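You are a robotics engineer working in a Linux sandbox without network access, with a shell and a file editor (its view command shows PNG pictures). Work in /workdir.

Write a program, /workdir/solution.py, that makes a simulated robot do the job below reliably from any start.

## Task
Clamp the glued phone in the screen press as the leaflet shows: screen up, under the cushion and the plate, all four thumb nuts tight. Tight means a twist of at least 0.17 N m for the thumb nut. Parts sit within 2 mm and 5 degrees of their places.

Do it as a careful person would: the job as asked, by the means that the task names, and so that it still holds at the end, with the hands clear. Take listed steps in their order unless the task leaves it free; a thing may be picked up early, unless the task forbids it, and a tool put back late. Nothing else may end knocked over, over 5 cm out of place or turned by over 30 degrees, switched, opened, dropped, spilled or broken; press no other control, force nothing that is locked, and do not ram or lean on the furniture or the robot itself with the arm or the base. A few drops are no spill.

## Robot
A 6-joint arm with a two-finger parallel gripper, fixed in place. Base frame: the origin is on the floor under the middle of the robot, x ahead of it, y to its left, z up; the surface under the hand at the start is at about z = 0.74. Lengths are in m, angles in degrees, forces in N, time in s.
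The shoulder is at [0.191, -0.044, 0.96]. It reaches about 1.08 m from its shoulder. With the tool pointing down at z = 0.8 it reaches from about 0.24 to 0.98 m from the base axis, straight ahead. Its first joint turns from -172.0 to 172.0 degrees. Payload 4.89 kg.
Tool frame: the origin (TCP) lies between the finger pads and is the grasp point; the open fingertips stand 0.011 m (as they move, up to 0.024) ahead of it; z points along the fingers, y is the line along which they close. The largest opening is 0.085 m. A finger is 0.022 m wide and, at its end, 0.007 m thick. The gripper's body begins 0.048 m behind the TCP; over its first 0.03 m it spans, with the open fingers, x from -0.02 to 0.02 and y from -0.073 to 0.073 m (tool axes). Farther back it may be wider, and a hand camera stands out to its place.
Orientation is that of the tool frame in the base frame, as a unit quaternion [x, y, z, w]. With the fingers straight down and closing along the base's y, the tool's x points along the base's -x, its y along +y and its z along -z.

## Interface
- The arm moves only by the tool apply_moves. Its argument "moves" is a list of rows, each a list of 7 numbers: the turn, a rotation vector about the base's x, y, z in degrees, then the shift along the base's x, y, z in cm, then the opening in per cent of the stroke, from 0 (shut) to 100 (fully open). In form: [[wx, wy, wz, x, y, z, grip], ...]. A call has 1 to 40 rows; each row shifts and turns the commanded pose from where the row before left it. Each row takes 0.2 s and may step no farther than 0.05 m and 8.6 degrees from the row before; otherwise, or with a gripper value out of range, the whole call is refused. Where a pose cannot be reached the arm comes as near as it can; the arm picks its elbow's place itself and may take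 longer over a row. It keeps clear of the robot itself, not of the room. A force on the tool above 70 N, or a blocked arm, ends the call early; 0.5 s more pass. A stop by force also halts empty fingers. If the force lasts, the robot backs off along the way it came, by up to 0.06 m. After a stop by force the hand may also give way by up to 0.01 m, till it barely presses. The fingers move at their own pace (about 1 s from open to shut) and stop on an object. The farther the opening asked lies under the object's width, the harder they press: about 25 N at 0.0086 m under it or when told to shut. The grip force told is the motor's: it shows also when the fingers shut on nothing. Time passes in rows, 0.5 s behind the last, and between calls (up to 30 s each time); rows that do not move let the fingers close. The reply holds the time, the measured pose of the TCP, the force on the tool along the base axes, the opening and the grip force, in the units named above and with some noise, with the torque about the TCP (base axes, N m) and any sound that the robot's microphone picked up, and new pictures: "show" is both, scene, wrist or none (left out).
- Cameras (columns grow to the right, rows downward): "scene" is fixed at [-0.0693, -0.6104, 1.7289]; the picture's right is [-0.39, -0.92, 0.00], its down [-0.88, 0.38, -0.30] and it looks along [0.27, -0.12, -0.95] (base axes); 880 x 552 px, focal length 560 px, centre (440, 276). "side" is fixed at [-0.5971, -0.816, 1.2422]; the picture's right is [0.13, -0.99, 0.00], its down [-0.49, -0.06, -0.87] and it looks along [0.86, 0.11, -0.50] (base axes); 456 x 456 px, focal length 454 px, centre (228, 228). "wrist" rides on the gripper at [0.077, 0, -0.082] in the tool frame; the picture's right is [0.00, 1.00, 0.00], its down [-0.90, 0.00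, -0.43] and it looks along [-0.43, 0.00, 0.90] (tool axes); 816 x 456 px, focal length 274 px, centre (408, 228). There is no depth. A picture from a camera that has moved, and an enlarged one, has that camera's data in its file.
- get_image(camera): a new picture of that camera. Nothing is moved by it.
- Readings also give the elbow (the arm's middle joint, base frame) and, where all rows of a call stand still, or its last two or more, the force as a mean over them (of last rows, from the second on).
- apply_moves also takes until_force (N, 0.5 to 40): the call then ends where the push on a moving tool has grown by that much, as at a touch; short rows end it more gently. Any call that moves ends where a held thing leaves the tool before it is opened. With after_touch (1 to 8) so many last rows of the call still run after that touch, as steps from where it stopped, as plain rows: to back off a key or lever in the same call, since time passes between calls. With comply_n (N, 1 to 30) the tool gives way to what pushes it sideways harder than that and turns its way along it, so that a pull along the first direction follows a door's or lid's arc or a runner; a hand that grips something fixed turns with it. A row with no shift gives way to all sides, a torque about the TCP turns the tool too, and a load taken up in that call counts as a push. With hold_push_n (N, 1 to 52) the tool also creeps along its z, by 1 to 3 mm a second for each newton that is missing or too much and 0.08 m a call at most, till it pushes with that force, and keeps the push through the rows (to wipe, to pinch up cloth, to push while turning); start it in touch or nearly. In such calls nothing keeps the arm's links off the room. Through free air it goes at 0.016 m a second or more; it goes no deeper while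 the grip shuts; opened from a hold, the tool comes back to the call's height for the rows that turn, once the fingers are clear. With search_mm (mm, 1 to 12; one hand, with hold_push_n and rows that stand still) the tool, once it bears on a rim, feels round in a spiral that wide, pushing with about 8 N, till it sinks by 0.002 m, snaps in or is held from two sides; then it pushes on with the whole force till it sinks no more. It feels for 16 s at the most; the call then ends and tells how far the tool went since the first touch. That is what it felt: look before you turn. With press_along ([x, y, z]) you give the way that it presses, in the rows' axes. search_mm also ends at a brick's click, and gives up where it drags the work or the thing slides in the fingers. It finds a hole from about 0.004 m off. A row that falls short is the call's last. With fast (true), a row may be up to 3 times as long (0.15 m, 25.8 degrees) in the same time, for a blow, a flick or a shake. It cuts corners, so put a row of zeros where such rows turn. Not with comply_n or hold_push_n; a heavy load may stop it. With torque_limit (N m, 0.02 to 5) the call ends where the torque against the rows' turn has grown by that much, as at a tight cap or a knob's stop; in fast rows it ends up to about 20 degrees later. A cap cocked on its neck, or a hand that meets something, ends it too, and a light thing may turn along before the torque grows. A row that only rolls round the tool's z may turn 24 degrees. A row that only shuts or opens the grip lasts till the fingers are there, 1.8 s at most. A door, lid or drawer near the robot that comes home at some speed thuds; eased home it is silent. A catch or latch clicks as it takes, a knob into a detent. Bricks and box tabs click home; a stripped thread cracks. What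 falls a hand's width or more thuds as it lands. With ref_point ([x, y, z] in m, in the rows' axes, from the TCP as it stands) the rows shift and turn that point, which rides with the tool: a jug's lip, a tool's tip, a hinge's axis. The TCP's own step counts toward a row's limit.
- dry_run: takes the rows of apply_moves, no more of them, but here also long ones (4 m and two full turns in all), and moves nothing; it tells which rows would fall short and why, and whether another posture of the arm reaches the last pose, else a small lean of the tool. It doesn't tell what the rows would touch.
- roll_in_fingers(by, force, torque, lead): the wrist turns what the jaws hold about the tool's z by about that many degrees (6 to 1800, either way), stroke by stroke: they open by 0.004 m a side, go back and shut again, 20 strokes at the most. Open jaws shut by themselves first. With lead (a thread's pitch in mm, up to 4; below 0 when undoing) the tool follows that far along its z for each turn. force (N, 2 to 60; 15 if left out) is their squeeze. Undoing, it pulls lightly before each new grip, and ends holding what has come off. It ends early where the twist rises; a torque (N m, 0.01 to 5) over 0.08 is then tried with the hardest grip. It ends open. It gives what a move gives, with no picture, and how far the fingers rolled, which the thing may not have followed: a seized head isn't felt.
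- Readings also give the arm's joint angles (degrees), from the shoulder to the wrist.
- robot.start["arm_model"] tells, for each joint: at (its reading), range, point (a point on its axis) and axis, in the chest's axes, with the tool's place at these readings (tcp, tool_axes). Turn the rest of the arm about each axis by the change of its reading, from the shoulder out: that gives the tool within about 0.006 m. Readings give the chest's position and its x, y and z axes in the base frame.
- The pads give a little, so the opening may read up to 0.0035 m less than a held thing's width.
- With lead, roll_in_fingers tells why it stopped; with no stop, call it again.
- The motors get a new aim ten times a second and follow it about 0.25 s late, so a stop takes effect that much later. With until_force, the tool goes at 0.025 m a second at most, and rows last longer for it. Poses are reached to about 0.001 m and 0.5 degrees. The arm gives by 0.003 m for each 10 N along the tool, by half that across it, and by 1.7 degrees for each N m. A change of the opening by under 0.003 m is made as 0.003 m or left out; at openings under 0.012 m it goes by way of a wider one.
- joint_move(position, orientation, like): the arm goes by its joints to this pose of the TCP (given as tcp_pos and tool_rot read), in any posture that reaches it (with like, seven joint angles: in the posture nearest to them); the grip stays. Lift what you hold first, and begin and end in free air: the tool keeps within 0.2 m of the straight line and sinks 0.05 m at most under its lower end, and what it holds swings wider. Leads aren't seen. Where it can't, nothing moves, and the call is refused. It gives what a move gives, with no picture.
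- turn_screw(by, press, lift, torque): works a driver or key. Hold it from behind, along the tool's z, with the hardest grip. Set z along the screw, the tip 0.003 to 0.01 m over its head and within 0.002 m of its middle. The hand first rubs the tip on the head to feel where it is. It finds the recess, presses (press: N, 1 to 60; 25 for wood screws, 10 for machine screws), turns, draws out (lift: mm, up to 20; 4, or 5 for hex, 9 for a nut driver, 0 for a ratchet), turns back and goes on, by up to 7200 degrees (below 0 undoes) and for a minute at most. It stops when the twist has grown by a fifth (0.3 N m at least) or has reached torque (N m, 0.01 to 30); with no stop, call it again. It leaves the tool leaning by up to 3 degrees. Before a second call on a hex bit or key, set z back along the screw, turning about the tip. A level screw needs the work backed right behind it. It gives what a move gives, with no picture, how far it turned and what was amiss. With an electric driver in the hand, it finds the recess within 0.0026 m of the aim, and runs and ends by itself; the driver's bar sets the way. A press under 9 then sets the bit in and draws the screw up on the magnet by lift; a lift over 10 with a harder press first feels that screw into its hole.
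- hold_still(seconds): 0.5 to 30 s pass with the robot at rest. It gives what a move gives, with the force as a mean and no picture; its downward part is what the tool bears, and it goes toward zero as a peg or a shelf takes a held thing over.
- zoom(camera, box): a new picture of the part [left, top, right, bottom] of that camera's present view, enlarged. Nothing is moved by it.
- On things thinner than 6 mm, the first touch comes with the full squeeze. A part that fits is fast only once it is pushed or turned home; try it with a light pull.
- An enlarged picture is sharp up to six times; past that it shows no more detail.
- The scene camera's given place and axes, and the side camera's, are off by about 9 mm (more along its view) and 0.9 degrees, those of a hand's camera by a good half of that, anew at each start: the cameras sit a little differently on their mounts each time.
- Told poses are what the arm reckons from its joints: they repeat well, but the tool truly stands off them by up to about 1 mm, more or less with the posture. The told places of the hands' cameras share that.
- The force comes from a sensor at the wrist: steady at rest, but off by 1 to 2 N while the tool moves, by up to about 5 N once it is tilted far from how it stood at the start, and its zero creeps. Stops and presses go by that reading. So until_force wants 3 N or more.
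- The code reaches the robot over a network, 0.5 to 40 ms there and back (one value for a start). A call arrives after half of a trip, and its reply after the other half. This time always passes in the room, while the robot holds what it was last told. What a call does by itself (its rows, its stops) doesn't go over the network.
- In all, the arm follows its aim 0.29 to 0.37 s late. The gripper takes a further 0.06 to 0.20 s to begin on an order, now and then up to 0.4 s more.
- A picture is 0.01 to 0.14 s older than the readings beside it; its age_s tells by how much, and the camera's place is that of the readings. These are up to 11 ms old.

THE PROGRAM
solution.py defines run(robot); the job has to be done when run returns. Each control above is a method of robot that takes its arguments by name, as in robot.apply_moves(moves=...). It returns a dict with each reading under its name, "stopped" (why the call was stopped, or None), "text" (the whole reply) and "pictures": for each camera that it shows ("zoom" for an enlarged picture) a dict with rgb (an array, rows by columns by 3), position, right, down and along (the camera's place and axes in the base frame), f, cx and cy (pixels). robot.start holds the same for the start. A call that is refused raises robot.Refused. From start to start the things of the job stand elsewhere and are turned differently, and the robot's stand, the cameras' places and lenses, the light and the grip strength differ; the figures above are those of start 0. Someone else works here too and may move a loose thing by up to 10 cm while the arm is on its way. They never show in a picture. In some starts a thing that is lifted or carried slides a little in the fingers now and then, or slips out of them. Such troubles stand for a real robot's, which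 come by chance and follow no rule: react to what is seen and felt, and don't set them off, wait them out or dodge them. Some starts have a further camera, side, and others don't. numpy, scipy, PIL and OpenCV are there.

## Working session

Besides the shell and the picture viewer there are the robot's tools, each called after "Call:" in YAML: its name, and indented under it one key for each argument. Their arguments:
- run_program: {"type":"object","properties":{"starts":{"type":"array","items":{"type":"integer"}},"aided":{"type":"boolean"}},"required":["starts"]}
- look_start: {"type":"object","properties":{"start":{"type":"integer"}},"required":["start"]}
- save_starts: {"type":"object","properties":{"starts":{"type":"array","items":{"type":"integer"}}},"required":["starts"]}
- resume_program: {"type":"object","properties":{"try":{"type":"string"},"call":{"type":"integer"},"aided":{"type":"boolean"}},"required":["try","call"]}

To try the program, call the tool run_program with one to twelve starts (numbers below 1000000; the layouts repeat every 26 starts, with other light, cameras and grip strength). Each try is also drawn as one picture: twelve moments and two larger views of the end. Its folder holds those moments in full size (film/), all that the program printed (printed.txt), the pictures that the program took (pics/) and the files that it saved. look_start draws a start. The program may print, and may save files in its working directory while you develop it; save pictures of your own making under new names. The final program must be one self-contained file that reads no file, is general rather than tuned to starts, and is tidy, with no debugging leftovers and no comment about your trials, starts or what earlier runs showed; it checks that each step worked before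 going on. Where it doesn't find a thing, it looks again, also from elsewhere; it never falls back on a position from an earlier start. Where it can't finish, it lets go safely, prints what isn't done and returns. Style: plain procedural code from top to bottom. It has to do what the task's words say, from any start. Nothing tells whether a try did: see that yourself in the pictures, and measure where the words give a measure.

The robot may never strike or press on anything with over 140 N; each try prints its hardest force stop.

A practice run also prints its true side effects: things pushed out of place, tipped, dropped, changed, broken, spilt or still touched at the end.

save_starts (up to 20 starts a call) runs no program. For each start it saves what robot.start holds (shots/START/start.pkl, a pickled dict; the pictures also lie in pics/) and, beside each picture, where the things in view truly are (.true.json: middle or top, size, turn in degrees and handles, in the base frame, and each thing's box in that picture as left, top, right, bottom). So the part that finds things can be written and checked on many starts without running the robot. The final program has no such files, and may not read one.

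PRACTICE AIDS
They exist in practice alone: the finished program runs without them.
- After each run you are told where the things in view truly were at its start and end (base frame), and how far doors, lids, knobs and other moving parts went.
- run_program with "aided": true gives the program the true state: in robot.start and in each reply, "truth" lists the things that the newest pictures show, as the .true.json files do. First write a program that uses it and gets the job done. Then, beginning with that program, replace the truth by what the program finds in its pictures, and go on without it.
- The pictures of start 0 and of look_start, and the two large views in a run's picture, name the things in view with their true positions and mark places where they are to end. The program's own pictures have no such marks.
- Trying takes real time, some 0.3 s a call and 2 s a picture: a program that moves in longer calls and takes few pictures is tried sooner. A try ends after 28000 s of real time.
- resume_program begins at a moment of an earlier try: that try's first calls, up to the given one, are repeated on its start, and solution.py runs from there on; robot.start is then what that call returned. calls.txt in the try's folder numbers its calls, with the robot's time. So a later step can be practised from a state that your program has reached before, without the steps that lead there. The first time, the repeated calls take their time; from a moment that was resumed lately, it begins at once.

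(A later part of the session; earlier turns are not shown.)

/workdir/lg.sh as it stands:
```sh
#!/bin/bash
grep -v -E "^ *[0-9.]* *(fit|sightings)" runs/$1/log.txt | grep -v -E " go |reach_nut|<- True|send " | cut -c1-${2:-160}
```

```bash
cd /workdir; for k in 102 156; do echo == $k; ./lg.sh 042_start$k 200 | grep -E "TW |TF |TH |AUDIT|watch" | cut -c1-130; done
```

```text
== 102
  590.5  TW 0 30 HIT [   19    25   110   -55] lim 0.12 rolled 0 grip 36.6 T -0.08
  601.0  TW 1 30 HIT [   19    35   110   -55] lim 0.16 rolled 18 grip 36.8 T -0.09
  611.1  TW 2 30 HIT [   19    35   118   -55] lim 0.17 rolled 8 grip 36.6 T -0.12
  622.2  TW 3 30 -   [   19    35   118   -25] lim 0.14 rolled 30 grip 36.4 T 0.06
  631.9  TW 0 60 HIT [   19    35   118   -25] lim 0.13 rolled 0 grip 37.2 T -0.08
  641.6  TW 1 60 HIT [   19    37   118   -25] lim 0.13 rolled 2 grip 36.6 T -0.07
  651.6  TW 2 60 HIT [   19    37   124   -25] lim 0.17 rolled 7 grip 37.1 T -0.12
  663.0  TW 3 60 HIT [   19    37   124    29] lim 0.14 rolled 55 grip 37.1 T -0.09
  682.0  TF 0        [   49    37   124    29]
  697.5  TF 1        [   48    67   124    29]
  715.8  TF 2        [   55    68   155    29]
  734.3  TF 3        [   51    68   154    59]
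  754.0  TH 0 0.28   [   52    69   155    60] grip 37.1 11 11 1 -7 10 5 11 13 28 22
  771.4  TH 1 0.07   [   54    95   158    59] grip 37.1 4 5 -1 2 1 2 7 2 5 -5
  788.7  TH 2 0.24   [   53    80   180    57] grip 37.1 3 3 9 6 24 14 8 9 21 8
  806.1  TH 3 0.13   [   53    74   179    82] grip 37.1 5 2 8 10 9 13 11 4 6 4
  817.8  TW 0 30 HIT [   54    68   176    74] lim 0.09 rolled 2 grip 36.5 T 0.13
  828.0  TW 1 30 -   [   53    94   175    70] lim 0.16 rolled 30 grip 37.2 T 0.05
  838.2  TW 2 30 HIT [   53    87   179    70] lim 0.16 rolled 3 grip 36.9 T -0.05
  849.0  TW 3 30 HIT [   53    76   179    78] lim 0.19 rolled 20 grip 37.0 T -0.01
  860.0  TW 0 60 HIT [   53    69   176    72] lim 0.09 rolled 0 grip 36.3 T -0.07
  871.3  TW 1 60 HIT [   53   100   175    70] lim 0.15 rolled 36 grip 37.3 T 0.07
  881.7  TW 2 60 HIT [   52    78   176    68] lim 0.12 rolled 2 grip 37.3 T -0.06
  891.5  TW 3 60 HIT [   52    73   175    72] lim 0.11 rolled 3 grip 37.0 T -0.03
  908.9  TF 0        [   82    72   176    71]
  924.1  TF 1        [   79    98   177    71]
  942.0  TF 2        [   88    83   208    69]
  960.2  TF 3        [   78    69   206    97]
  979.2  TH 0 0.26   [   81    68   205    85] grip 37.0 1 0 -1 -3 -3 9 12 26 18 19
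  996.4  TH 1 0.07   [   80    98   205    78] grip 37.0 4 3 5 2 4 0 3 5 7 7
 1014.0  TH 2 0.10   [   78    80   215    77] grip 37.0 9 2 -1 1 -7 1 4 9 8 10
 1031.8  TH 3 0.19   [   77    75   215   102] grip 37.0 17 10 12 18 15 14 12 19 16 10
 1043.2  TW 0 30 HIT [   78    71   214    92] lim 0.10 rolled 18 grip 37.0 T -0.03
 1053.7  TW 1 30 -   [   77    98   214    86] lim 0.14 rolled 30 grip 36.4 T 0.04
 1063.4  TW 2 30 HIT [   76    81   215    83] lim 0.09 rolled 0 grip 35.9 T 0.05
 1073.0  TW 3 30 HIT [   76    74   215    83] lim 0.19 rolled 3 grip 36.6 T 0.01
 1083.0  TW 0 60 HIT [   77    73   215    81] lim 0.09 rolled 1 grip 37.2 T -0.06
 1094.5  TW 1 60 HIT [   76   108   215    79] lim 0.16 rolled 37 grip 36.2 T -0.02
 1104.7  TW 2 60 HIT [   76    86   218    78] lim 0.09 rolled 1 grip 36.9 T -0.07
 1114.3  TW 3 60 HIT [   75    78   218    81] lim 0.09 rolled 1 grip 36.4 T 0.0
 1132.7  TF 0        [  106    75   217    80]
 1147.8  TF 1        [  100    97   212    74]
 1165.2  TF 2        [   98    75   241    69]
 1183.1  TF 3        [   89    72   235    97]
 1201.1  TH 0 0.13   [   87    70   233    89] grip 36.4 -8 -2 6 13 12 13 5 2 -3 -7
 1218.3  TH 1 0.06   [   86    98   233    87] grip 36.4 3 3 3 2 6 3 3 3 4 3
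 1236.7  TH 2 0.19   [   84    85   239    84] grip 36.4 -1 -3 -8 5 10 12 19 14 15 16
 1254.0  TH 3 0.22   [   83    79   239    96] grip 36.4 14 16 20 16 22 14 13 11 4 12
 1265.0  TW 0 30 HIT [   81    72   239    94] lim 0.11 rolled 2 grip 36.6 T -0.03
 1275.5  TW 1 30 -   [   80   100   239    93] lim 0.14 rolled 30 grip 37.2 T 0.06
 1286.3  TW 2 30 HIT [   79    81   238    91] lim 0.10 rolled 1 grip 37.0 T 0.02
 1296.2  TW 3 30 HIT [   78    79   238    90] lim 0.20 rolled 6 grip 37.1 T -0.05
 1306.8  TW 0 60 HIT [   80    79   238    89] lim 0.09 rolled 1 grip 36.5 T 0.03
 1319.1  TW 1 60 -   [   76   109   237    87] lim 0.17 rolled 60 grip 36.7 T 0.06
 1329.8  TW 2 60 HIT [   74    97   236    86] lim 0.09 rolled 2 grip 37.2 T -0.08
 1340.2  TW 3 60 HIT [   71    82   235    89] lim 0.09 rolled 2 grip 36.8 T 0.01
 1351.8  TW 0 90 HIT [   69    67   233    86] lim 0.13 rolled 18 grip 36.7 T 0.02
 1364.6  TW 1 90 HIT [   64   108   232    84] lim 0.15 rolled 61 grip 36.6 T 0.0
 1375.7  TW 2 90 HIT [   61    98   231    82] lim 0.17 rolled 11 grip 36.6 T -0.02
 1385.3  TW 3 90 HIT [   59    87   230    81] lim 0.09 rolled 1 grip 36.6 T -0.05
 1402.2  TF 0        [   84    72   229    79]
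 1418.2  TF 1        [   70    79   224    65]
 1435.8  TF 2        [   63    55   252    55]
 1455.9  TF 3        [   52    52   245    74]
 1473.6  TH 0 0.16   [   60    52   242    61] grip 36.6 -1 5 8 8 10 16 15 13 14 14
 1491.0  TH 1 0.05   [   51    80   240    50] grip 36.6 3 1 2 1 0 3 1 1 2 5
 1508.4  TH 2 0.24   [   39    71   246    43] grip 36.6 -4 10 14 18 24 16 20 11 10 3
 1525.7  TH 3 0.17   [   29    69   244    58] grip 36.6 6 8 8 7 9 17 6 10 17 13
 1535.3  watch      [   24    69   243    56]
 1543.8  watch      [   20    69   243    55]
 1543.8  AUDIT
 1562.9  TH 0 0.14   [   35    68   242    51] grip 36.6 -7 2 8 6 7 5 8 7 14 10
 1580.2  TH 1 0.05   [   26    98   241    45] grip 36.6 1 3 2 4 2 2 4 0 5 3
 1597.6  TH 2 0.27   [   20    96   247    41] grip 36.6 -5 -1 3 13 18 27 25 14 15 14
 1615.1  TH 3 0.19   [   17    95   246    58] grip 36.6 0 4 7 10 19 12 14 17 14 17
 1624.6  watch      [   17    95   246    58]
== 156
  735.3  TW 0 30 HIT [  -96   -94    20    20] lim 0.16 rolled 1 grip 24.8 T -0.09
  746.2  TW 1 30 HIT [  -96   -69    20    20] lim 0.16 rolled 25 grip 25.4 T -0.11
  756.3  TW 2 30 HIT [  -96   -69    30    20] lim 0.19 rolled 11 grip 24.9 T -0.08
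  767.0  TW 3 30 HIT [  -96   -69    30    43] lim 0.13 rolled 22 grip 24.8 T -0.13
  784.3  TF 0        [  -65   -68    30    43]
  799.6  TF 1        [  -62   -38    30    43]
  815.1  TF 2        [  -60   -38    60    43]
  830.9  TF 3        [  -59   -37    60    73]
  848.0  TH 0 0.32   [  -59   -36    60    73] grip 24.8 32 22 13 15 16 9 5 3 7 19
  865.4  TH 1 0.13   [  -59   -10    61    63] grip 24.8 5 9 13 8 8 5 3 6 3 13
  882.9  TH 2 0.13   [  -60   -10    86    60] grip 24.8 4 3 1 13 5 9 6 3 5 8
  899.8  TH 3 0.09   [  -62   -13    86    78] grip 24.8 6 5 7 1 3 9 6 4 2 -2
  910.1  TW 0 30 HIT [  -63   -15    86    77] lim 0.09 rolled 1 grip 24.8 T 0.04
  921.0  TW 1 30 -   [  -64    12    86    77] lim 0.15 rolled 30 grip 24.5 T 0.13
  931.1  TW 2 30 HIT [  -65    11    91    76] lim 0.11 rolled 3 grip 25.1 T -0.01
  940.9  TW 3 30 HIT [  -65    11    91    77] lim 0.18 rolled 4 grip 25.2 T -0.06
  952.8  TW 0 60 HIT [  -63    12    92    77] lim 0.10 rolled 24 grip 24.9 T -0.07
  962.6  TW 1 60 HIT [  -63    15    91    77] lim 0.09 rolled 6 grip 24.7 T 0.0
  972.4  TW 2 60 HIT [  -64    15    97    76] lim 0.13 rolled 6 grip 24.8 T -0.02
  982.1  TW 3 60 HIT [  -64    14    97    78] lim 0.13 rolled 1 grip 24.7 T -0.07
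 1002.0  TF 0        [  -35    14    97    78]
 1017.4  TF 1        [  -34    44    96    78]
 1034.0  TF 2        [  -37    42   126    76]
 1049.7  TF 3        [  -42    40   125   106]
 1067.5  TH 0 0.18   [  -41    40   125   106] grip 24.7 4 4 3 -3 -5 -4 -2 7 18 17
 1085.0  TH 1 0.16   [  -41    47   125   106] grip 24.7 3 -4 -8 5 6 8 11 12 16 8
 1101.9  TH 2 0.18   [  -42    46   130   105] grip 24.7 12 18 10 6 0 0 -2 -6 -13 0
 1120.8  TH 3 0.25   [  -43    46   130   108] grip 24.7 25 23 10 14 6 1 0 -7 0 8
 1130.9  TW 0 30 HIT [  -43    47   130   108] lim 0.09 rolled 2 grip 25.0 T -0.03
 1140.6  TW 1 30 HIT [  -43    46   130   108] lim 0.11 rolled 1 grip 25.1 T -0.07
 1151.1  TW 2 30 HIT [  -43    46   130   107] lim 0.18 rolled 3 grip 24.1 T -0.08
 1160.8  TW 3 30 HIT [  -43    46   130   107] lim 0.11 rolled 1 grip 25.1 T -0.09
 1181.3  TF 0        [  -14    45   129   107]
 1197.1  TF 1        [  -16    47   129   106]
 1213.4  TF 2        [  -19    46   159   104]
 1229.0  TF 3        [  -25    43   155   133]
 1247.3  TH 0 0.11   [  -28    42   155   134] grip 25.1 -4 3 10 11 8 7 0 -1 3 -11
 1264.2  TH 1 0.19   [  -29    48   155   134] grip 25.1 2 2 -2 -15 6 8 11 12 19 13
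 1281.5  TH 2 0.15   [  -29    47   155   134] grip 25.1 15 12 8 0 -6 2 -8 6 12 12
 1298.7  TH 3 0.18   [  -29    47   155   134] grip 25.1 14 9 13 4 3 -8 -7 7 9 18
 1309.5  TW 0 30 HIT [  -29    47   155   134] lim 0.21 rolled 4 grip 24.7 T 0.01
 1319.2  TW 1 30 HIT [  -29    48   155   134] lim 0.12 rolled 2 grip 25.1 T -0.04
 1328.9  TW 2 30 HIT [  -29    48   156   134] lim 0.09 rolled 1 grip 24.8 T 0.08
 1338.3  TW 3 30 HIT [  -30    48   156   134] lim 0.09 rolled 1 grip 24.5 T 0.0
 1359.1  TF 0        [    0    47   154   133]
 1374.7  TF 1        [   -3    48   151   132]
 1391.1  TF 2        [   -5    46   181   131]
 1406.5  TF 3        [   -9    45   178   160]
 1424.1  TH 0 0.18   [   -9    44   178   160] grip 24.5 11 2 -2 -4 -6 -4 10 16 18 7
 1443.2  TH 1 0.15   [  -10    49   178   160] grip 24.5 5 -1 1 0 -6 5 5 7 14 15
 1461.0  TH 2 0.13   [  -10    47   178   160] grip 24.5 4 3 -2 -2 -9 0 9 13 13 9
 1478.4  TH 3 0.13   [  -10    46   178   160] grip 24.5 6 3 7 -5 -6 -6 3 13 10 9
 1488.0  watch      [  -11    46   178   160]
 1496.5  watch      [  -11    46   178   160]
 1496.5  AUDIT
 1513.3  TH 0 0.20   [  -11    45   179   160] grip 24.5 13 0 -6 -8 -8 8 20 14 12 7
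 1531.0  TH 1 0.22   [  -11    50   178   160] grip 24.5 2 4 5 0 0 -4 6 7 22 11
 1549.3  TH 2 0.20   [  -12    48   178   160] grip 24.5 7 8 -4 -6 -13 -1 9 20 11 6
 1566.6  TH 3 0.12   [  -12    47   178   160] grip 24.5 11 8 -1 3 -7 -2 -1 12 11 8
 1576.1  watch      [  -13    47   178   160]
```

```bash
cd /workdir && for k in 164 157 99 62 301 302 303 304 305 306; do echo == $k; ./lg.sh 042_start$k 200 | grep -E "TW |TF |TH |AUDIT|watch" | grep -E "TW 3|TF 3|TH |AUDIT" | cut -c9-120; done
```

```text
== 164
 TW 3 30 HIT [  170   -31    65   -12] lim 0.17 rolled 4 grip 43.8 T -0.25
 TW 3 60 HIT [  201   -13    76   -13] lim 0.18 rolled 1 grip 43.8 T -0.23
 TF 3        [  230    16   106    16]
 TH 0 0.42   [  233    16   106    16] grip 43.8 42 39 37 27 24 17 14 6 -2 15
 TH 1 0.34   [  233    21   106    16] grip 43.8 32 28 23 20 15 9 3 15 26 34
 TH 2 0.40   [  233    21   117    16] grip 43.8 27 22 20 40 23 27 27 28 17 17
 TH 3 0.45   [  233    21   117    19] grip 43.8 45 40 32 22 15 8 6 7 -5 0
 AUDIT
 TH 0 0.42   [  236    21   117    19] grip 43.8 22 40 42 25 19 27 17 3 7 3
 TH 1 0.36   [  236    29   117    19] grip 43.8 33 36 31 32 31 26 19 14 10 2
 TH 2 0.40   [  236    29   123    19] grip 43.8 13 7 8 20 28 31 40 35 29 28
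 TH 3 0.36   [  236    30   123    21] grip 43.8 21 31 34 36 31 16 20 13 6 4
== 157
 TW 3 30 -   [  147   141   -36   129] lim 0.15 rolled 30 grip 40.9 T 0.04
 TW 3 30 HIT [  177   169    -6   156] lim 0.16 rolled 28 grip 41.1 T -0.1
 TW 3 60 HIT [  185   179    -2   159] lim 0.15 rolled 4 grip 41.4 T -0.13
 TF 3        [  212   206    28   189]
 TH 0 0.29   [  219   206    28   189] grip 41.4 27 29 18 20 14 14 8 6 12 7
 TH 1 0.40   [  219   211    28   189] grip 41.4 32 21 27 18 16 12 7 17 25 40
 TH 2 0.39   [  219   211    38   189] grip 41.4 19 39 26 32 29 29 20 18 17 11
 TH 3 0.42   [  219   211    38   193] grip 41.4 34 42 30 32 28 29 16 16 13 7
 AUDIT
 TH 0 0.32   [  229   211    38   193] grip 41.4 28 23 24 20 32 23 28 16 21 11
 TH 1 0.38   [  229   218    38   193] grip 41.4 32 38 32 33 24 18 21 18 12 4
 TH 2 0.43   [  229   218    46   193] grip 41.4 12 11 18 30 24 24 43 34 19 22
 TH 3 0.42   [  229   218    46   196] grip 41.4 18 22 42 42 33 31 19 24 18 11
== 99
 TW 3 30 -   [  -99   169   -69   -58] lim 0.14 rolled 30 grip 20.3 T 0.0
 TW 3 30 -   [  -69   199   -40   -28] lim 0.13 rolled 30 grip 19.5 T -0.01
 TW 3 30 -   [  -40   211   -10     2] lim 0.15 rolled 30 grip 20.2 T 0.08
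 TW 3 60 HIT [  -34   217     7     4] lim 0.15 rolled 2 grip 19.7 T -0.16
 TF 3        [   -6   246    36    34]
 TH 0 0.18   [   -5   246    36    34] grip 19.7 18 12 12 10 8 7 3 0 5 13
 TH 1 0.20   [   -5   246    36    34] grip 19.7 20 15 11 10 9 6 1 -2 1 13
 TH 2 0.21   [   -5   246    36    34] grip 19.7 21 14 17 14 7 9 5 0 -1 12
 TH 3 0.21   [   -5   246    36    34] grip 19.7 20 21 16 11 11 10 5 3 2 12
 AUDIT
 TH 0 0.17   [   -5   246    36    34] grip 19.7 16 17 11 11 10 7 2 3 -5 11
 TH 1 0.20   [   -5   246    36    34] grip 19.7 20 19 16 10 9 7 4 2 7 16
 TH 2 0.17   [   -5   246    37    34] grip 19.7 17 17 15 10 7 7 2 -1 -3 3
 TH 3 0.19   [   -5   246    37    34] grip 19.7 16 19 17 10 8 8 3 1 -4 8
== 62
 TW 3 30 -   [  -30   191   -25    84] lim 0.14 rolled 30 grip 21.8 T 0.04
 TW 3 30 -   [   -4   201     6   114] lim 0.15 rolled 30 grip 22.0 T 0.09
 TW 3 60 HIT [   -1   210    15   119] lim 0.13 rolled 5 grip 22.1 T -0.02
 TF 3        [   28   239    45   149]
 TH 0 0.20   [   30   239    45   149] grip 22.1 20 15 15 14 15 11 -1 1 -2 11
 TH 1 0.23   [   30   242    45   149] grip 22.1 17 23 12 12 12 10 5 5 -2 8
 TH 2 0.21   [   30   242    47   149] grip 22.1 13 21 16 11 10 12 5 0 -2 8
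 TH 3 0.19   [   30   242    47   150] grip 22.1 10 -2 3 0 0 -1 6 13 19 16
 AUDIT
 TH 0 0.20   [   31   242    47   150] grip 22.1 20 15 17 14 11 8 -1 4 0 4
 TH 1 0.21   [   31   244    47   150] grip 22.1 14 21 14 15 12 9 8 8 2 3
 TH 2 0.19   [   31   244    49   150] grip 22.1 10 19 13 9 6 6 6 0 -3 0
 TH 3 0.19   [   31   244    49   151] grip 22.1 13 13 11 8 3 -2 6 17 18 19
== 301
 TW 3 30 -   [  -55   166   -69   108] lim 0.15 rolled 30 grip 34.4 T 0.02
 TW 3 30 -   [  -25   189   -39   138] lim 0.13 rolled 30 grip 34.3 T 0.05
 TW 3 60 HIT [  -22   195   -29   140] lim 0.11 rolled 2 grip 34.7 T -0.13
 TF 3        [    4   224    -1   170]
 TH 0 0.29   [   11   224    -1   170] grip 34.7 29 18 13 19 16 15 14 10 3 5
 TH 1 0.27   [   11   228    -1   169] grip 34.7 26 15 17 12 12 6 -14 11 22 27
 TH 2 0.34   [   11   228     5   170] grip 34.7 18 13 9 4 6 15 21 34 32 24
 TH 3 0.32   [   11   228     4   175] grip 34.7 24 23 32 31 22 22 16 13 11 3
 AUDIT
 TH 0 0.26   [   17   228     4   175] grip 34.7 14 20 26 18 26 17 17 13 16 11
 TH 1 0.29   [   17   232     4   175] grip 34.7 20 29 24 22 20 18 12 6 -3 8
 TH 2 0.22   [   17   232     8   175] grip 34.7 12 18 20 17 8 7 0 6 13 22
 TH 3 0.30   [   17   232     8   180] grip 34.7 5 16 29 14 30 27 26 19 16 7
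== 302
 TW 3 30 -   [  126    26   109    -3] lim 0.14 rolled 30 grip 28.8 T 0.0
 TW 3 30 -   [  156    43   139    27] lim 0.17 rolled 30 grip 29.3 T 0.03
 TW 3 60 HIT [  158    55   174    26] lim 0.15 rolled 2 grip 28.9 T -0.11
 TF 3        [  188    85   203    56]
 TH 0 0.27   [  193    85   203    56] grip 28.9 27 24 15 20 20 16 12 9 6 -4
 TH 1 0.21   [  193    89   202    56] grip 28.9 17 21 15 14 12 12 8 0 11 21
 TH 2 0.26   [  192    88   204    55] grip 28.9 8 13 10 6 -1 2 25 22 26 24
 TH 3 0.30   [  192    88   204    58] grip 28.9 14 10 0 17 23 30 22 25 19 15
 AUDIT
 TH 0 0.23   [  197    88   204    58] grip 28.9 15 17 23 21 21 19 13 12 11 8
 TH 1 0.28   [  197    92   204    58] grip 28.9 27 22 28 19 17 17 13 8 6 7
 TH 2 0.29   [  196    92   206    57] grip 28.9 23 16 10 12 5 2 12 9 29 12
 TH 3 0.30   [  196    92   206    60] grip 28.9 15 10 7 8 16 23 23 30 22 22
== 303
 TW 3 30 -   [  144   129   -56   171] lim 0.14 rolled 30 grip 36.0 T 0.06
 TW 3 30 HIT [  174   156   -27   198] lim 0.14 rolled 27 grip 35.5 T -0.06
 TW 3 60 HIT [  174   166   -20   209] lim 0.14 rolled 10 grip 35.5 T -0.11
 TF 3        [  203   196    10   239]
 TH 0 0.41   [  215   196    10   239] grip 35.5 18 30 29 12 25 41 22 21 16 22
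 TH 1 0.39   [  215   198    10   239] grip 35.5 39 35 31 30 23 21 14 8 17 29
 TH 2 0.36   [  215   198    13   238] grip 35.5 31 36 33 25 27 22 15 14 6 14
 TH 3 0.39   [  215   198    13   242] grip 35.5 39 29 35 32 29 23 20 13 6 11
 AUDIT
 TH 0 0.33   [  221   198    13   242] grip 35.5 25 19 12 5 15 22 33 30 32 27
 TH 1 0.36   [  221   201    13   242] grip 35.5 30 36 35 31 18 24 19 12 -2 14
 TH 2 0.36   [  221   201    16   242] grip 35.5 28 36 36 28 29 25 17 15 9 7
 TH 3 0.35   [  221   201    16   245] grip 35.5 21 22 27 35 20 31 24 18 14 10
== 304
 TW 3 30 -   [ -116    62   -12    99] lim 0.17 rolled 30 grip 42.3 T 0.0
 TW 3 30 -   [  -86    83    16   129] lim 0.15 rolled 30 grip 42.3 T 0.03
 TW 3 60 HIT [  -79    86    17   139] lim 0.16 rolled 8 grip 42.0 T -0.11
 TF 3        [  -49   115    47   169]
 TH 0 0.50   [  -46   115    47   169] grip 42.0 50 34 27 29 27 23 15 11 12 23
 TH 1 0.34   [  -45   127    47   169] grip 42.0 23 22 23 25 17 34 29 34 18 25
 TH 2 0.43   [  -45   127    49   169] grip 42.0 43 36 35 35 30 23 21 14 8 21
 TH 3 0.32   [  -45   127    50   176] grip 42.0 30 32 18 28 22 20 12 8 0 20
 AUDIT
 TH 0 0.47   [  -41   127    49   176] grip 42.0 32 38 47 27 34 28 24 21 17 9
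 TH 1 0.39   [  -41   133    49   176] grip 42.0 16 16 3 15 23 23 30 38 39 20
 TH 2 0.42   [  -41   133    52   176] grip 42.0 28 29 42 32 26 29 19 12 13 1
 TH 3 0.37   [  -41   133    52   184] grip 42.0 31 25 37 37 28 23 26 26 16 12
== 305
 TW 3 30 -   [  -70   -86   170   -38] lim 0.14 rolled 30 grip 39.8 T 0.06
 TW 3 30 -   [  -41   -63   193    -8] lim 0.15 rolled 30 grip 39.5 T 0.1
 TW 3 60 HIT [  -37   -55   193     4] lim 0.13 rolled 10 grip 39.6 T -0.01
 TF 3        [   -8   -26   223    34]
 TH 0 0.32   [    0   -26   223    34] grip 39.6 26 32 27 16 28 17 24 14 13 7
 TH 1 0.36   [    0   -24   223    34] grip 39.6 32 36 30 28 21 17 13 6 2 12
 TH 2 0.39   [    0   -24   226    34] grip 39.6 21 39 33 31 27 24 16 12 6 7
 TH 3 0.38   [    0   -24   226    37] grip 39.6 38 30 26 17 17 13 4 1 11 23
 AUDIT
 TH 0 0.36   [    6   -24   226    37] grip 39.6 3 13 26 31 36 33 28 24 22 19
 TH 1 0.34   [    6   -21   226    37] grip 39.6 18 25 34 33 30 18 18 14 3 3
 TH 2 0.30   [    6   -21   229    37] grip 39.6 21 27 22 30 21 22 19 15 10 5
 TH 3 0.39   [    6   -21   229    40] grip 39.6 28 39 29 26 26 17 17 10 4 5
== 306
 TW 3 30 -   [   -1   -54    98   113] lim 0.14 rolled 30 grip 39.0 T 0.03
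 TW 3 30 -   [   29   -24   128   143] lim 0.15 rolled 30 grip 38.8 T 0.08
 TW 3 30 HIT [   31   -25   135   148] lim 0.15 rolled 5 grip 39.1 T -0.04
 TF 3        [   59     4   163   178]
 TH 0 0.39   [   67     4   163   178] grip 39.1 6 8 17 24 23 39 34 37 24 16
 TH 1 0.28   [   67    12   163   178] grip 39.1 27 23 24 25 26 28 24 20 19 13
 TH 2 0.34   [   67    12   167   178] grip 39.1 34 25 34 24 20 20 14 6 14 24
 TH 3 0.37   [   67    12   167   186] grip 39.1 18 24 35 37 21 28 30 18 21 16
 AUDIT
 TH 0 0.38   [   71    12   167   186] grip 39.1 24 24 17 11 11 19 27 25 24 38
 TH 1 0.36   [   71    16   167   186] grip 39.1 6 16 29 28 36 28 36 33 19 20
 TH 2 0.41   [   71    16   170   186] grip 39.1 28 41 35 25 23 25 21 19 7 11
 TH 3 0.41   [   71    16   170   191] grip 39.1 11 7 19 19 28 41 34 28 26 24
```

```bash
cd /workdir && wc -l src/p*.py && cat mk.sh && sed -n 1,400p src/p4.py
```

```text
  298 src/p1.py
  425 src/p2.py
  336 src/p3.py
  620 src/p4.py
 1679 total
#!/bin/sh
cd /workdir
cat src/p1.py src/p2.py src/p3.py src/p4.py > solution.py
[ "$1" = dev ] && cat src/dev.py >> solution.py
[ -n "$2" ] && cat "$2" >> solution.py
python3 -m py_compile solution.py && wc -l solution.py


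# ------------------------------------------------------------------- handling

def footprint(kind, pose, margin):
    """Points 5 mm apart that cover the part and a margin round it."""
    x, y = np.meshgrid(*[np.arange(-half - margin, half + margin + 0.001, 0.005) for half in SIZE[kind][:2]])
    return pose[0] + np.stack([x.ravel(), y.ravel()], 1) @ pose[1][:, :2].T


def others_at(points, kind, pose):
    """How much of these points things other than the part itself cover, in square centimetres."""
    half = np.array(SIZE[kind]) * [1, 1, 0.5]
    offsets = (points - pose[0] - half[2] * pose[1][:, 2]) * [1, 1, 0]
    return 0.25 * np.sum(clutter_at(points) * np.any(np.abs(offsets @ pose[1]) > half + 0.007, 1))


def grip_pose(kind, pose, turn, lean=0.0, along=0.0):
    """The tool pose that holds a part, with its x axis turned so far from the part's; for a nut, from the robot's."""
    axes, length, (cos, sin, _) = tool_axes(turn, lean), finger_length(GRIP_WIDTH[kind]), direction(lean)
    if kind != "nut":
        # Where the fingers lean or the part lies aslant, the lowest corner of a finger has to clear the bench.
        height = GRIP_HEIGHT[kind] + 0.011 * sin + 0.007 * abs(pose[1][2, 1] / pose[1][2, 2])
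        return compose(pose, (np.array([along, 0, height + length * cos]), axes))
    # Leaning fingers reach past the rim's middle only as far as their low corner clears the bench.
    spare = rim_height(tilt_of(pose)) - 0.0015
    past = np.clip((spare - 0.011 * sin) / cos, 0.002, RIM - GRIP_HEIGHT["nut"])
    aside = max(0.0, 0.011 - (spare - past * cos) / max(sin, 0.01))
    return pose[0] + RIM * pose[1][:, 2] + axes @ [aside, 0, past - length], axes


def opening_for(kind):
    return GRIP_WIDTH[kind] + (0.022 if kind == "plate" else 0.014)


def has_room(kind, pose, tool):
    """Whether the hand can come down to this pose: clear of the press, and not where it has met something.
    At a part that rests on the press, it has to feel its way over the last stretch."""
    if any(apart(tool[0], bump[0]) < 0.008 and abs(tool[1][:, 1] @ bump[1][:, 1]) > 0.9 for bump in state["bumps"]):
        return False
    resting = lift_of(kind, pose) > 0.005 or 5 < tilt_of(pose) < 45
    return approachable(tool) and not in_press(hand_points(tool, opening_for(kind)) + resting * 0.025 * UP).any()


def grips_for(kind, pose, lean=0):
    """The possible ways to grip a part, each as turn, lean and shift along it."""
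    if kind != "nut":
        shifts = [-0.043] if lean else [0.0] if kind == "plate" else [0.0, 0.012, -0.012]
        ways = [(turn, lean, sign * along) for turn, sign in ((0, 1), (180, -1)) for along in shifts]
    elif on_rim(pose):
        ways = [(bearing(-pose[1][:, 2]), lean, 0.0)]
    else:
        ways = [(turn, lean, 0.0) for turn in range(0, 360, 15)]
    return [way for way in ways if has_room(kind, pose, grip_pose(kind, pose, *way))]


def crowding(kind, pose, tool):
    """How much the press and other things are in the way of the hand at a part."""
    hand = hand_points(tool, opening_for(kind))
    return others_at(hand[hand[:, 2] < tool[0][2] + 0.022], kind, pose) + 2 * in_press(hand).sum()


def grip_cost(kind, pose, way):
    tool = grip_pose(kind, pose, *way)
    return effort(tool) + crowding(kind, pose, tool) + 60 * abs(way[2])


def pick(kind, pose, ways):
    """Takes hold of a part in the best of these ways and lifts it."""
    way = min(ways, key=lambda option: grip_cost(kind, pose, option))
    rise()
    state["opening"] = opening_for(kind)
    go(above(grip_pose(kind, pose, *way)))
    clear = UP * (SIZE[kind][2] - GRIP_HEIGHT[kind] + 0.012)
    for _ in range(3):
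        go(shifted(grip_pose(kind, pose, *way), clear))
        seen, share = measure(wrist_picture(corners(kind, pose)), kind, pose, 0.004)
        if share < 0.5:
            raise Mishap(f"the {kind} is no longer where it was seen")
        moved, pose = apart(seen[0], pose[0]), seen
        if moved < 0.002:
            break
    tool = grip_pose(kind, pose, *way)
    if np.linalg.norm(tool[0] + clear - tool_pose()[0]) > 0.0015:
        go(shifted(tool, clear))
    if feel_towards(tool, 0.002) and tool_pose()[0][2] > tool[0][2] + 0.002:
        state["bumps"].append(tool)
        raise Mishap(f"the fingers met something beside the {kind}")
    set_opening(0.0)
    if abs(state["reading"]["gripper_width"] - GRIP_WIDTH[kind]) > 0.004:
        raise Mishap(f"the fingers didn't close on the {kind}")
    state["seen"][kind] = [other for other in state["seen"][kind] if apart(other[0], pose[0]) > 0.022]
    position, tilt = compose(invert(tool_pose()), pose)[0], 90 * round(tilt_of(pose) / 90)
    state["held"] = kind, (position * [1, 0, 1], tool_axes(0, way[1]).T @ turned([0, -tilt, 0]))
    rise()


def held_pose():
    return compose(tool_pose(), state["held"][1])


def carrying(pose):
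    """The tool pose that puts the held part at a pose."""
    return compose(pose, invert(state["held"][1]))


def check_held(picture):
    """Measures how the part now sits in the fingers."""
    kind, grip = state["held"]
    guess, edges = compose(picture["tool"], grip), EDGES[kind].copy()
    if kind == "cushion":
        edges[:, 1] *= (picture["opening"] - 0.0006) / (2 * SIZE[kind][1])    # it is squashed
    pose, share = fit(picture, edges, guess, NUT_IN_HAND if kind == "nut" else IN_HAND, 0.004)
    if share < 0.6:
        tries = [fit(picture, edges, nudged(guess, np.array([x, 0, z, 0, tip, 0])), 2 * IN_HAND, 0.005)
                 for x in (0, -0.007, 0.007) for z in (0, -0.004) for tip in (0, -0.2, 0.2)]
        pose, share = max(tries + [(pose, share)], key=lambda result: result[1])
    if share < 0.4:
        raise Mishap(f"the {kind} doesn't sit well in the fingers")
    state["held"] = kind, compose(invert(picture["tool"]), pose)


def let_go():
    kind, state["held"] = state["held"][0], None
    set_opening(GRIP_WIDTH[kind] + (0.02 if kind == "plate" else 0.012))


def put_down(suitable=lambda place: True):
    """Sets the held part on a free place of the bench, well within reach; a nut as upright as the grip allows."""
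    kind, (here, _), heading = state["held"][0], held_pose(), yaw_of(tool_pose())
    rise()
    places = [lying(here + distance * direction(angle), heading + turn) for turn in range(0, 360, 40)
              for distance in np.arange(0, 0.33, 0.04) for angle in range(0, 360, 20 if distance else 360)]
    places.sort(key=lambda place: 10 * apart(place[0], here) + 0.01 * abs(wrap(yaw_of(place) - heading)) +
                0.25 * clutter_at(footprint(kind, place, 0.045 if kind == "nut" else 0.025)).sum())
    for place in (tipped(place, tilt) for tilt in (0, 90, 180) for place in places):
        if approachable(carrying(place)) and crowding(kind, place, carrying(place)) < 1.5 and suitable(place) and \
                grips_for(kind, shifted(place, -0.03 * inward(place[0])), TIPPING_LEAN * (tilt_of(place) > 45)):
            break
    else:
        raise Mishap(f"there is no place to put the {kind} down")
    tool = carrying(place)
    go(above(tool))
    if not feel_towards(shifted(tool, 0.008 * UP), 0.004):
        feel_towards(shifted(tool, -0.004 * UP), 0.001, 3.0)
    let_go()
    state["seen"][kind].insert(0, place)
    rise()


def best_slide(kind, pose, good):
    """The shortest and least cluttered shift that brings a part to a good pose, with some to spare."""
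    options, points = [], footprint(kind, pose, 0.01)
    for angle in range(0, 360, 15):
        way = direction(bearing(inward(pose[0])) + angle)
        length = next((length for length in np.arange(0.01, 0.26, 0.02) if good(shifted(pose, length * way))), None)
        if length is not None and good(shifted(pose, (length + 0.025) * way)):
            length += 0.025
            met = sum(others_at(points + gone * way, kind, pose) for gone in np.linspace(0, length, 6)[1:])
            options.append((met + 30 * length, length * way))
    if not options:
        raise Mishap(f"the {kind} can't be brought within reach")
    return min(options, key=lambda option: option[0])[1]


def drag_nearer(kind, pose):
    """Slides a flat part to where it can be gripped: the shut fingers bear lightly on its top."""
    shift = best_slide(kind, lying(pose[0], yaw_of(pose)), lambda place: grips_for(kind, place))
    top = pose[0] + SIZE[kind][2] * pose[1][:, 2]
    for lean in range(10, 51, 5):
        tools = [(top - axes @ [-0.007, 0, finger_length(0.0)], axes)
                 for axes in (tool_axes(heading, lean) for heading in range(0, 360, 10))]
        tools = [tool for tool in tools if approachable(tool) and approachable(shifted(tool, shift))]
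        if tools:
            break
    else:
        raise Mishap(f"the {kind} is out of reach")
    tool = min(tools, key=lambda option: effort(option) + 20 * arm_for(option)[2])
    seen, share = measure(look_from(above(tool), corners(kind, pose)), kind, pose, 0.008)
    if share < 0.5:
        raise Mishap(f"the {kind} is no longer where it was seen")
    tool = shifted(tool, (seen[0] - pose[0]) * [1, 1, 0])
    set_opening(0.0)
    go(shifted(tool, 0.012 * UP))
    if not feel_towards(shifted(tool, -0.012 * UP), 0.001):
        raise Mishap(f"the fingers didn't meet the {kind}")
    rows = STILL + rows_through(route(shifted(tool_pose(), shift), 0.004))
    send(rows, hold_push_n=6, press_along=[0, 0, -1], until_force=25)
    state["seen"][kind] = [shifted(pose, shift)]
    rise()


def push_off(kind, pose):
    """Pushes a part that leans on the press off it, with the shut fingers behind its high edge.
    Tells whether that could be done."""
    way = direction(bearing(pose[1][:, 2]))
    tip = at_height(pose[0] + (min((corner - pose[0]) @ way for corner in corners(kind, pose)) - 0.014) * way, 0.006)
    for lean in (0, 10, 20):
        tools = [(tip - finger_length(0.0) * axes[:, 2], axes)
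                 for axes in (tool_axes(bearing(way), lean), tool_axes(bearing(-way), -lean))]
        tools = [tool for tool in tools if approachable(tool) and approachable(shifted(tool, 0.05 * way))]
        if tools and way @ (pose[0] - state["base"][0]) > 0:
            tool = min(tools, key=effort)
            go(above(tool))
            set_opening(0.0)
            feel_towards(tool, 0.003)
            send([np.r_[0, 0, 0, 0.002 * UP]])
            feel_towards(shifted(tool_pose(), 0.05 * way), 0.003, 9.0)
            note_stray(kind, lying(pose[0] + 0.025 * way, yaw_of(pose)))
            return True
    return False


def move_nut(pose):
    """Sets a nut down in the open. One that has fallen over is taken with the fingers leaning far
    forward and set down with them leaning back, which turns it a quarter of the way round."""
    for lean in [TIPPING_LEAN] * int(tilt_of(pose) > 45) + [*range(0, 46, 5)]:
        ways = grips_for("nut", pose, lean)
        if ways:
            pick("nut", pose, ways)
            return put_down()
    raise Mishap("the nut is out of reach")


def laying_over(pose, turn):
    """Tool poses that lay the phone down at a pose from just past upright, with its low end trailing on the bench."""
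    heading = yaw_of(pose) + turn
    return [(at_height(pose[0] + (0.095 * share - 0.055) * direction(heading), 0.1 - 0.077 * share ** 2),
             tool_axes(heading, 40 * share ** 2 - 50)) for share in np.linspace(0, 1, 25)]


def ways_to_turn(pose):
    """The grips with which the phone can be turned over where it lies."""
    return [way for way in grips_for("phone", pose, TIPPING_LEAN)
            if crowding("phone", pose, grip_pose("phone", pose, *way)) < 1.5 and
            all(workable(shifted(tool, lift * UP)) for tool in laying_over(pose, way[0])[::12] for lift in (0, 0.05))]


def turn_over(pose, plain_ways):
    """Turns a phone that lies face down, or else moves it to where there is room for that. It is taken near
    one end with the fingers leaning far forward, swung past upright, and pivots between the pads as it is laid down."""
    ways = ways_to_turn(pose) if lift_of("phone", pose) < 0.003 and tilt_of(pose) < 3 else []
    if not ways:
        pick("phone", pose, plain_ways)
        return put_down(lambda place: all(ways_to_turn(shifted(place, 0.015 * direction(angle)))
                                          for angle in (0, 120, 240)))
    way = min(ways, key=lambda option: grip_cost("phone", pose, option))
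    pick("phone", pose, [way])
    path = laying_over(pose, way[0])
    go(shifted(path[0], 0.05 * UP))
    feel_towards(path[0], 0.002, 3.0)
    send(rows_through(path[1:]))
    let_go()
    state["seen"]["phone"].insert(0, pose)


def fetch(kind):
    """Finds a part and picks it up. If need be, it is first brought nearer, into the open or upright."""
    for tries in range(8):
        pose = find(kind)
        ways = grips_for(kind, pose) if tilt_of(pose) < (45 if tries or kind == "nut" else 33) else []
        if ways and may_be_face_down(kind) and is_face_down(wrist_picture(), kind, pose):
            turn_over(pose, ways)
        elif ways:
            return pick(kind, pose, ways)
        elif kind == "nut":
            move_nut(pose)
        elif tilt_of(pose) < 5 or tries % 3 == 2 or not push_off(kind, pose):
            drag_nearer(kind, pose)
    raise Mishap(f"the {kind} can't be gripped")


# ------------------------------------------------------------------ the press

def press_workable(base):
    """Whether the hand can turn all the way round over each stud."""
    return all(workable(with_roll(compose(base, (np.array([x, y, height]), np.eye(3)))[0], roll))
               for x, y in STUDS for height, roll in ((TRAVEL, -160), (0.07, -80), (0.07, 0), (0.07, 80), (0.07, 160)))


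def ready_press():
    """Slides the press, by a stud or by the plate's handle, till all of its studs can be worked on."""
    for _ in range(5):
        base = state["base"]
        if press_workable(base):
            return
        shift = best_slide("base", base, press_workable)
        if "plate" in state["done"]:
            tools = [grip_pose("plate", shifted(base, SEAT["plate"] * UP), turn) for turn in (0, 180)]
        else:
            stud = max((stud_place(index, 0.038 + finger_length(0.0)) for index in range(4)), key=lambda at: at @ shift)
            tools = [(stud, tool_axes(heading)) for heading in range(0, 360, 30)]
        tools = [tool for tool in tools if approachable(tool) and approachable(shifted(tool, shift))]
        if not tools:
            break
        tool = min(tools, key=effort)
        rise()
        state["opening"] = 0.036
        go(above(tool))
        if feel_towards(tool, 0.003):
            raise Mishap("the fingers met something on the press")
        set_opening(0.0)
        send(rows_through(route(shifted(tool, shift), 0.005)), until_force=35)
        set_opening(0.036)
        note_base(shifted(base, shift))
        look_at_press()
    raise Mishap("the press can't be brought within reach")


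def seat_of(kind, turn=0):
    return lying(state["base"][0], yaw_of(state["base"]) + turn, SEAT[kind])


def lower_onto(seat, entry):
    """Lowers the held part into its seat. Where it catches, the hand pushes lightly, then feels for the way."""
    tool = carrying(seat)
    go(above(tool))
    start = shifted(tool, (entry - height_of(seat) + 0.004) * UP)
    if feel_towards(start, 0.003):
        return False
    feel_towards(shifted(tool, -0.004 * UP), 0.001)
    for options in ({"hold_push_n": 9}, {"hold_push_n": 8, "search_mm": 4}):
        if tool_pose()[0][2] > tool[0][2] + 0.0015:
            send(STILL * 3, **options)
    return tool_pose()[0][2] < tool[0][2] + 0.002


def place(kind):
    """Puts the held part in the press. First a picture from beside the press shows both of them."""
    side = 0.16 if kind == "plate" else 0.12
    for _ in range(3):
        options = [(turn, shifted(above(tool), sign * side * tool[1][:, 1]))
                   for turn, tool in ((turn, carrying(seat_of(kind, turn))) for turn in (0, 180))
                   for sign in (-1, 1) if approachable(tool)]
        options = [option for option in options if workable(option[1])]
        if not options:
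            raise Mishap(f"the {kind} can't be brought over the press")
        turn, view = min(options, key=lambda option: effort(option[1]) + apart(option[1][0], tool_pose()[0]))
        travel(view)
        picture = wrist_picture()
        check_held(picture)
        picture["held"] = kind, compose(picture["tool"], state["held"][1])
        base, share = fit_around(picture, edges_of("base"), state["base"], ON_BENCH, 0.005)
        if share < 0.3:
            raise Mishap("the press has been moved")
        if max(map(apart, corners("base", base), corners("base", state["base"]))) > 0.0027:
            note_base(base)
        if lower_onto(seat_of(kind, turn), STUD_TOP if kind == "plate" else 0.033):
            return let_go()
    raise Mishap(f"the {kind} doesn't go into the press")


def is_seated(kind):
    """Looks, from both sides if need be, whether the part lies in its place in the press."""
    for other_side in (False, True):
        picture = view_press(other_side)
        base, share = fit_around(picture, PRESS[len(state["done"]) + 1], state["base"], ON_BENCH, 0.006)
        if share > 0.6 and apart(base[0], state["base"][0]) < 0.008:
            note_base(base)
        seat = seat_of(kind)
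        pose, share = fit(picture, SEATED[kind], seat, NEAR_SEAT, 0.004)
        if share > 0.5 and apart(pose[0], seat[0]) < 0.002 and abs(pose[0][2] - seat[0][2]) < 0.003 and \
                np.linalg.norm(rotation_between(pose[1], seat[1])) < 3 and has_own_colour(picture, kind, pose):
            return True
    return False


def put_in(kind):
    if not (strayed(kind, state["base"]) and is_seated(kind)):
        ready_press()
        fetch(kind)
        place(kind)
        if not is_seated(kind):
            note_stray(kind, seat_of(kind))
            raise Mishap(f"the {kind} doesn't lie right in the press")
    state["done"].append(kind)


# ------------------------------------------------------------------- the nuts

def over_stud(index, height, roll):
    """The tool pose that grips a nut on this stud, with the nut's underside at this height."""
    grip_height = GRIP_HEIGHT["nut"] + finger_length(GRIP_WIDTH["nut"])
    return with_roll(at_height(state["studs"][index], height + grip_height), roll)


def thread_takes():
    """Turns the held nut on the stud's tip under a light push, then tries it with a light pull."""
    here, axis = tool_pose(), held_pose()[0]
    turns = [turned(-UP * angle) for angle in np.arange(8, 2 * ROLL_LIMIT + 1, 8)]
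    send(rows_through([compose((axis - turn @ axis, turn), here) for turn in turns]), hold_push_n=4)
    send(STILL)
    here = tool_pose()
    feel_towards(shifted(here, 0.012 * UP), 0.001)
    return tool_pose()[0][2] < here[0][2] + 0.005


def start_nut(index):
    """Puts the held nut on a stud and turns it till the thread has taken."""
    for _ in range(3):
```

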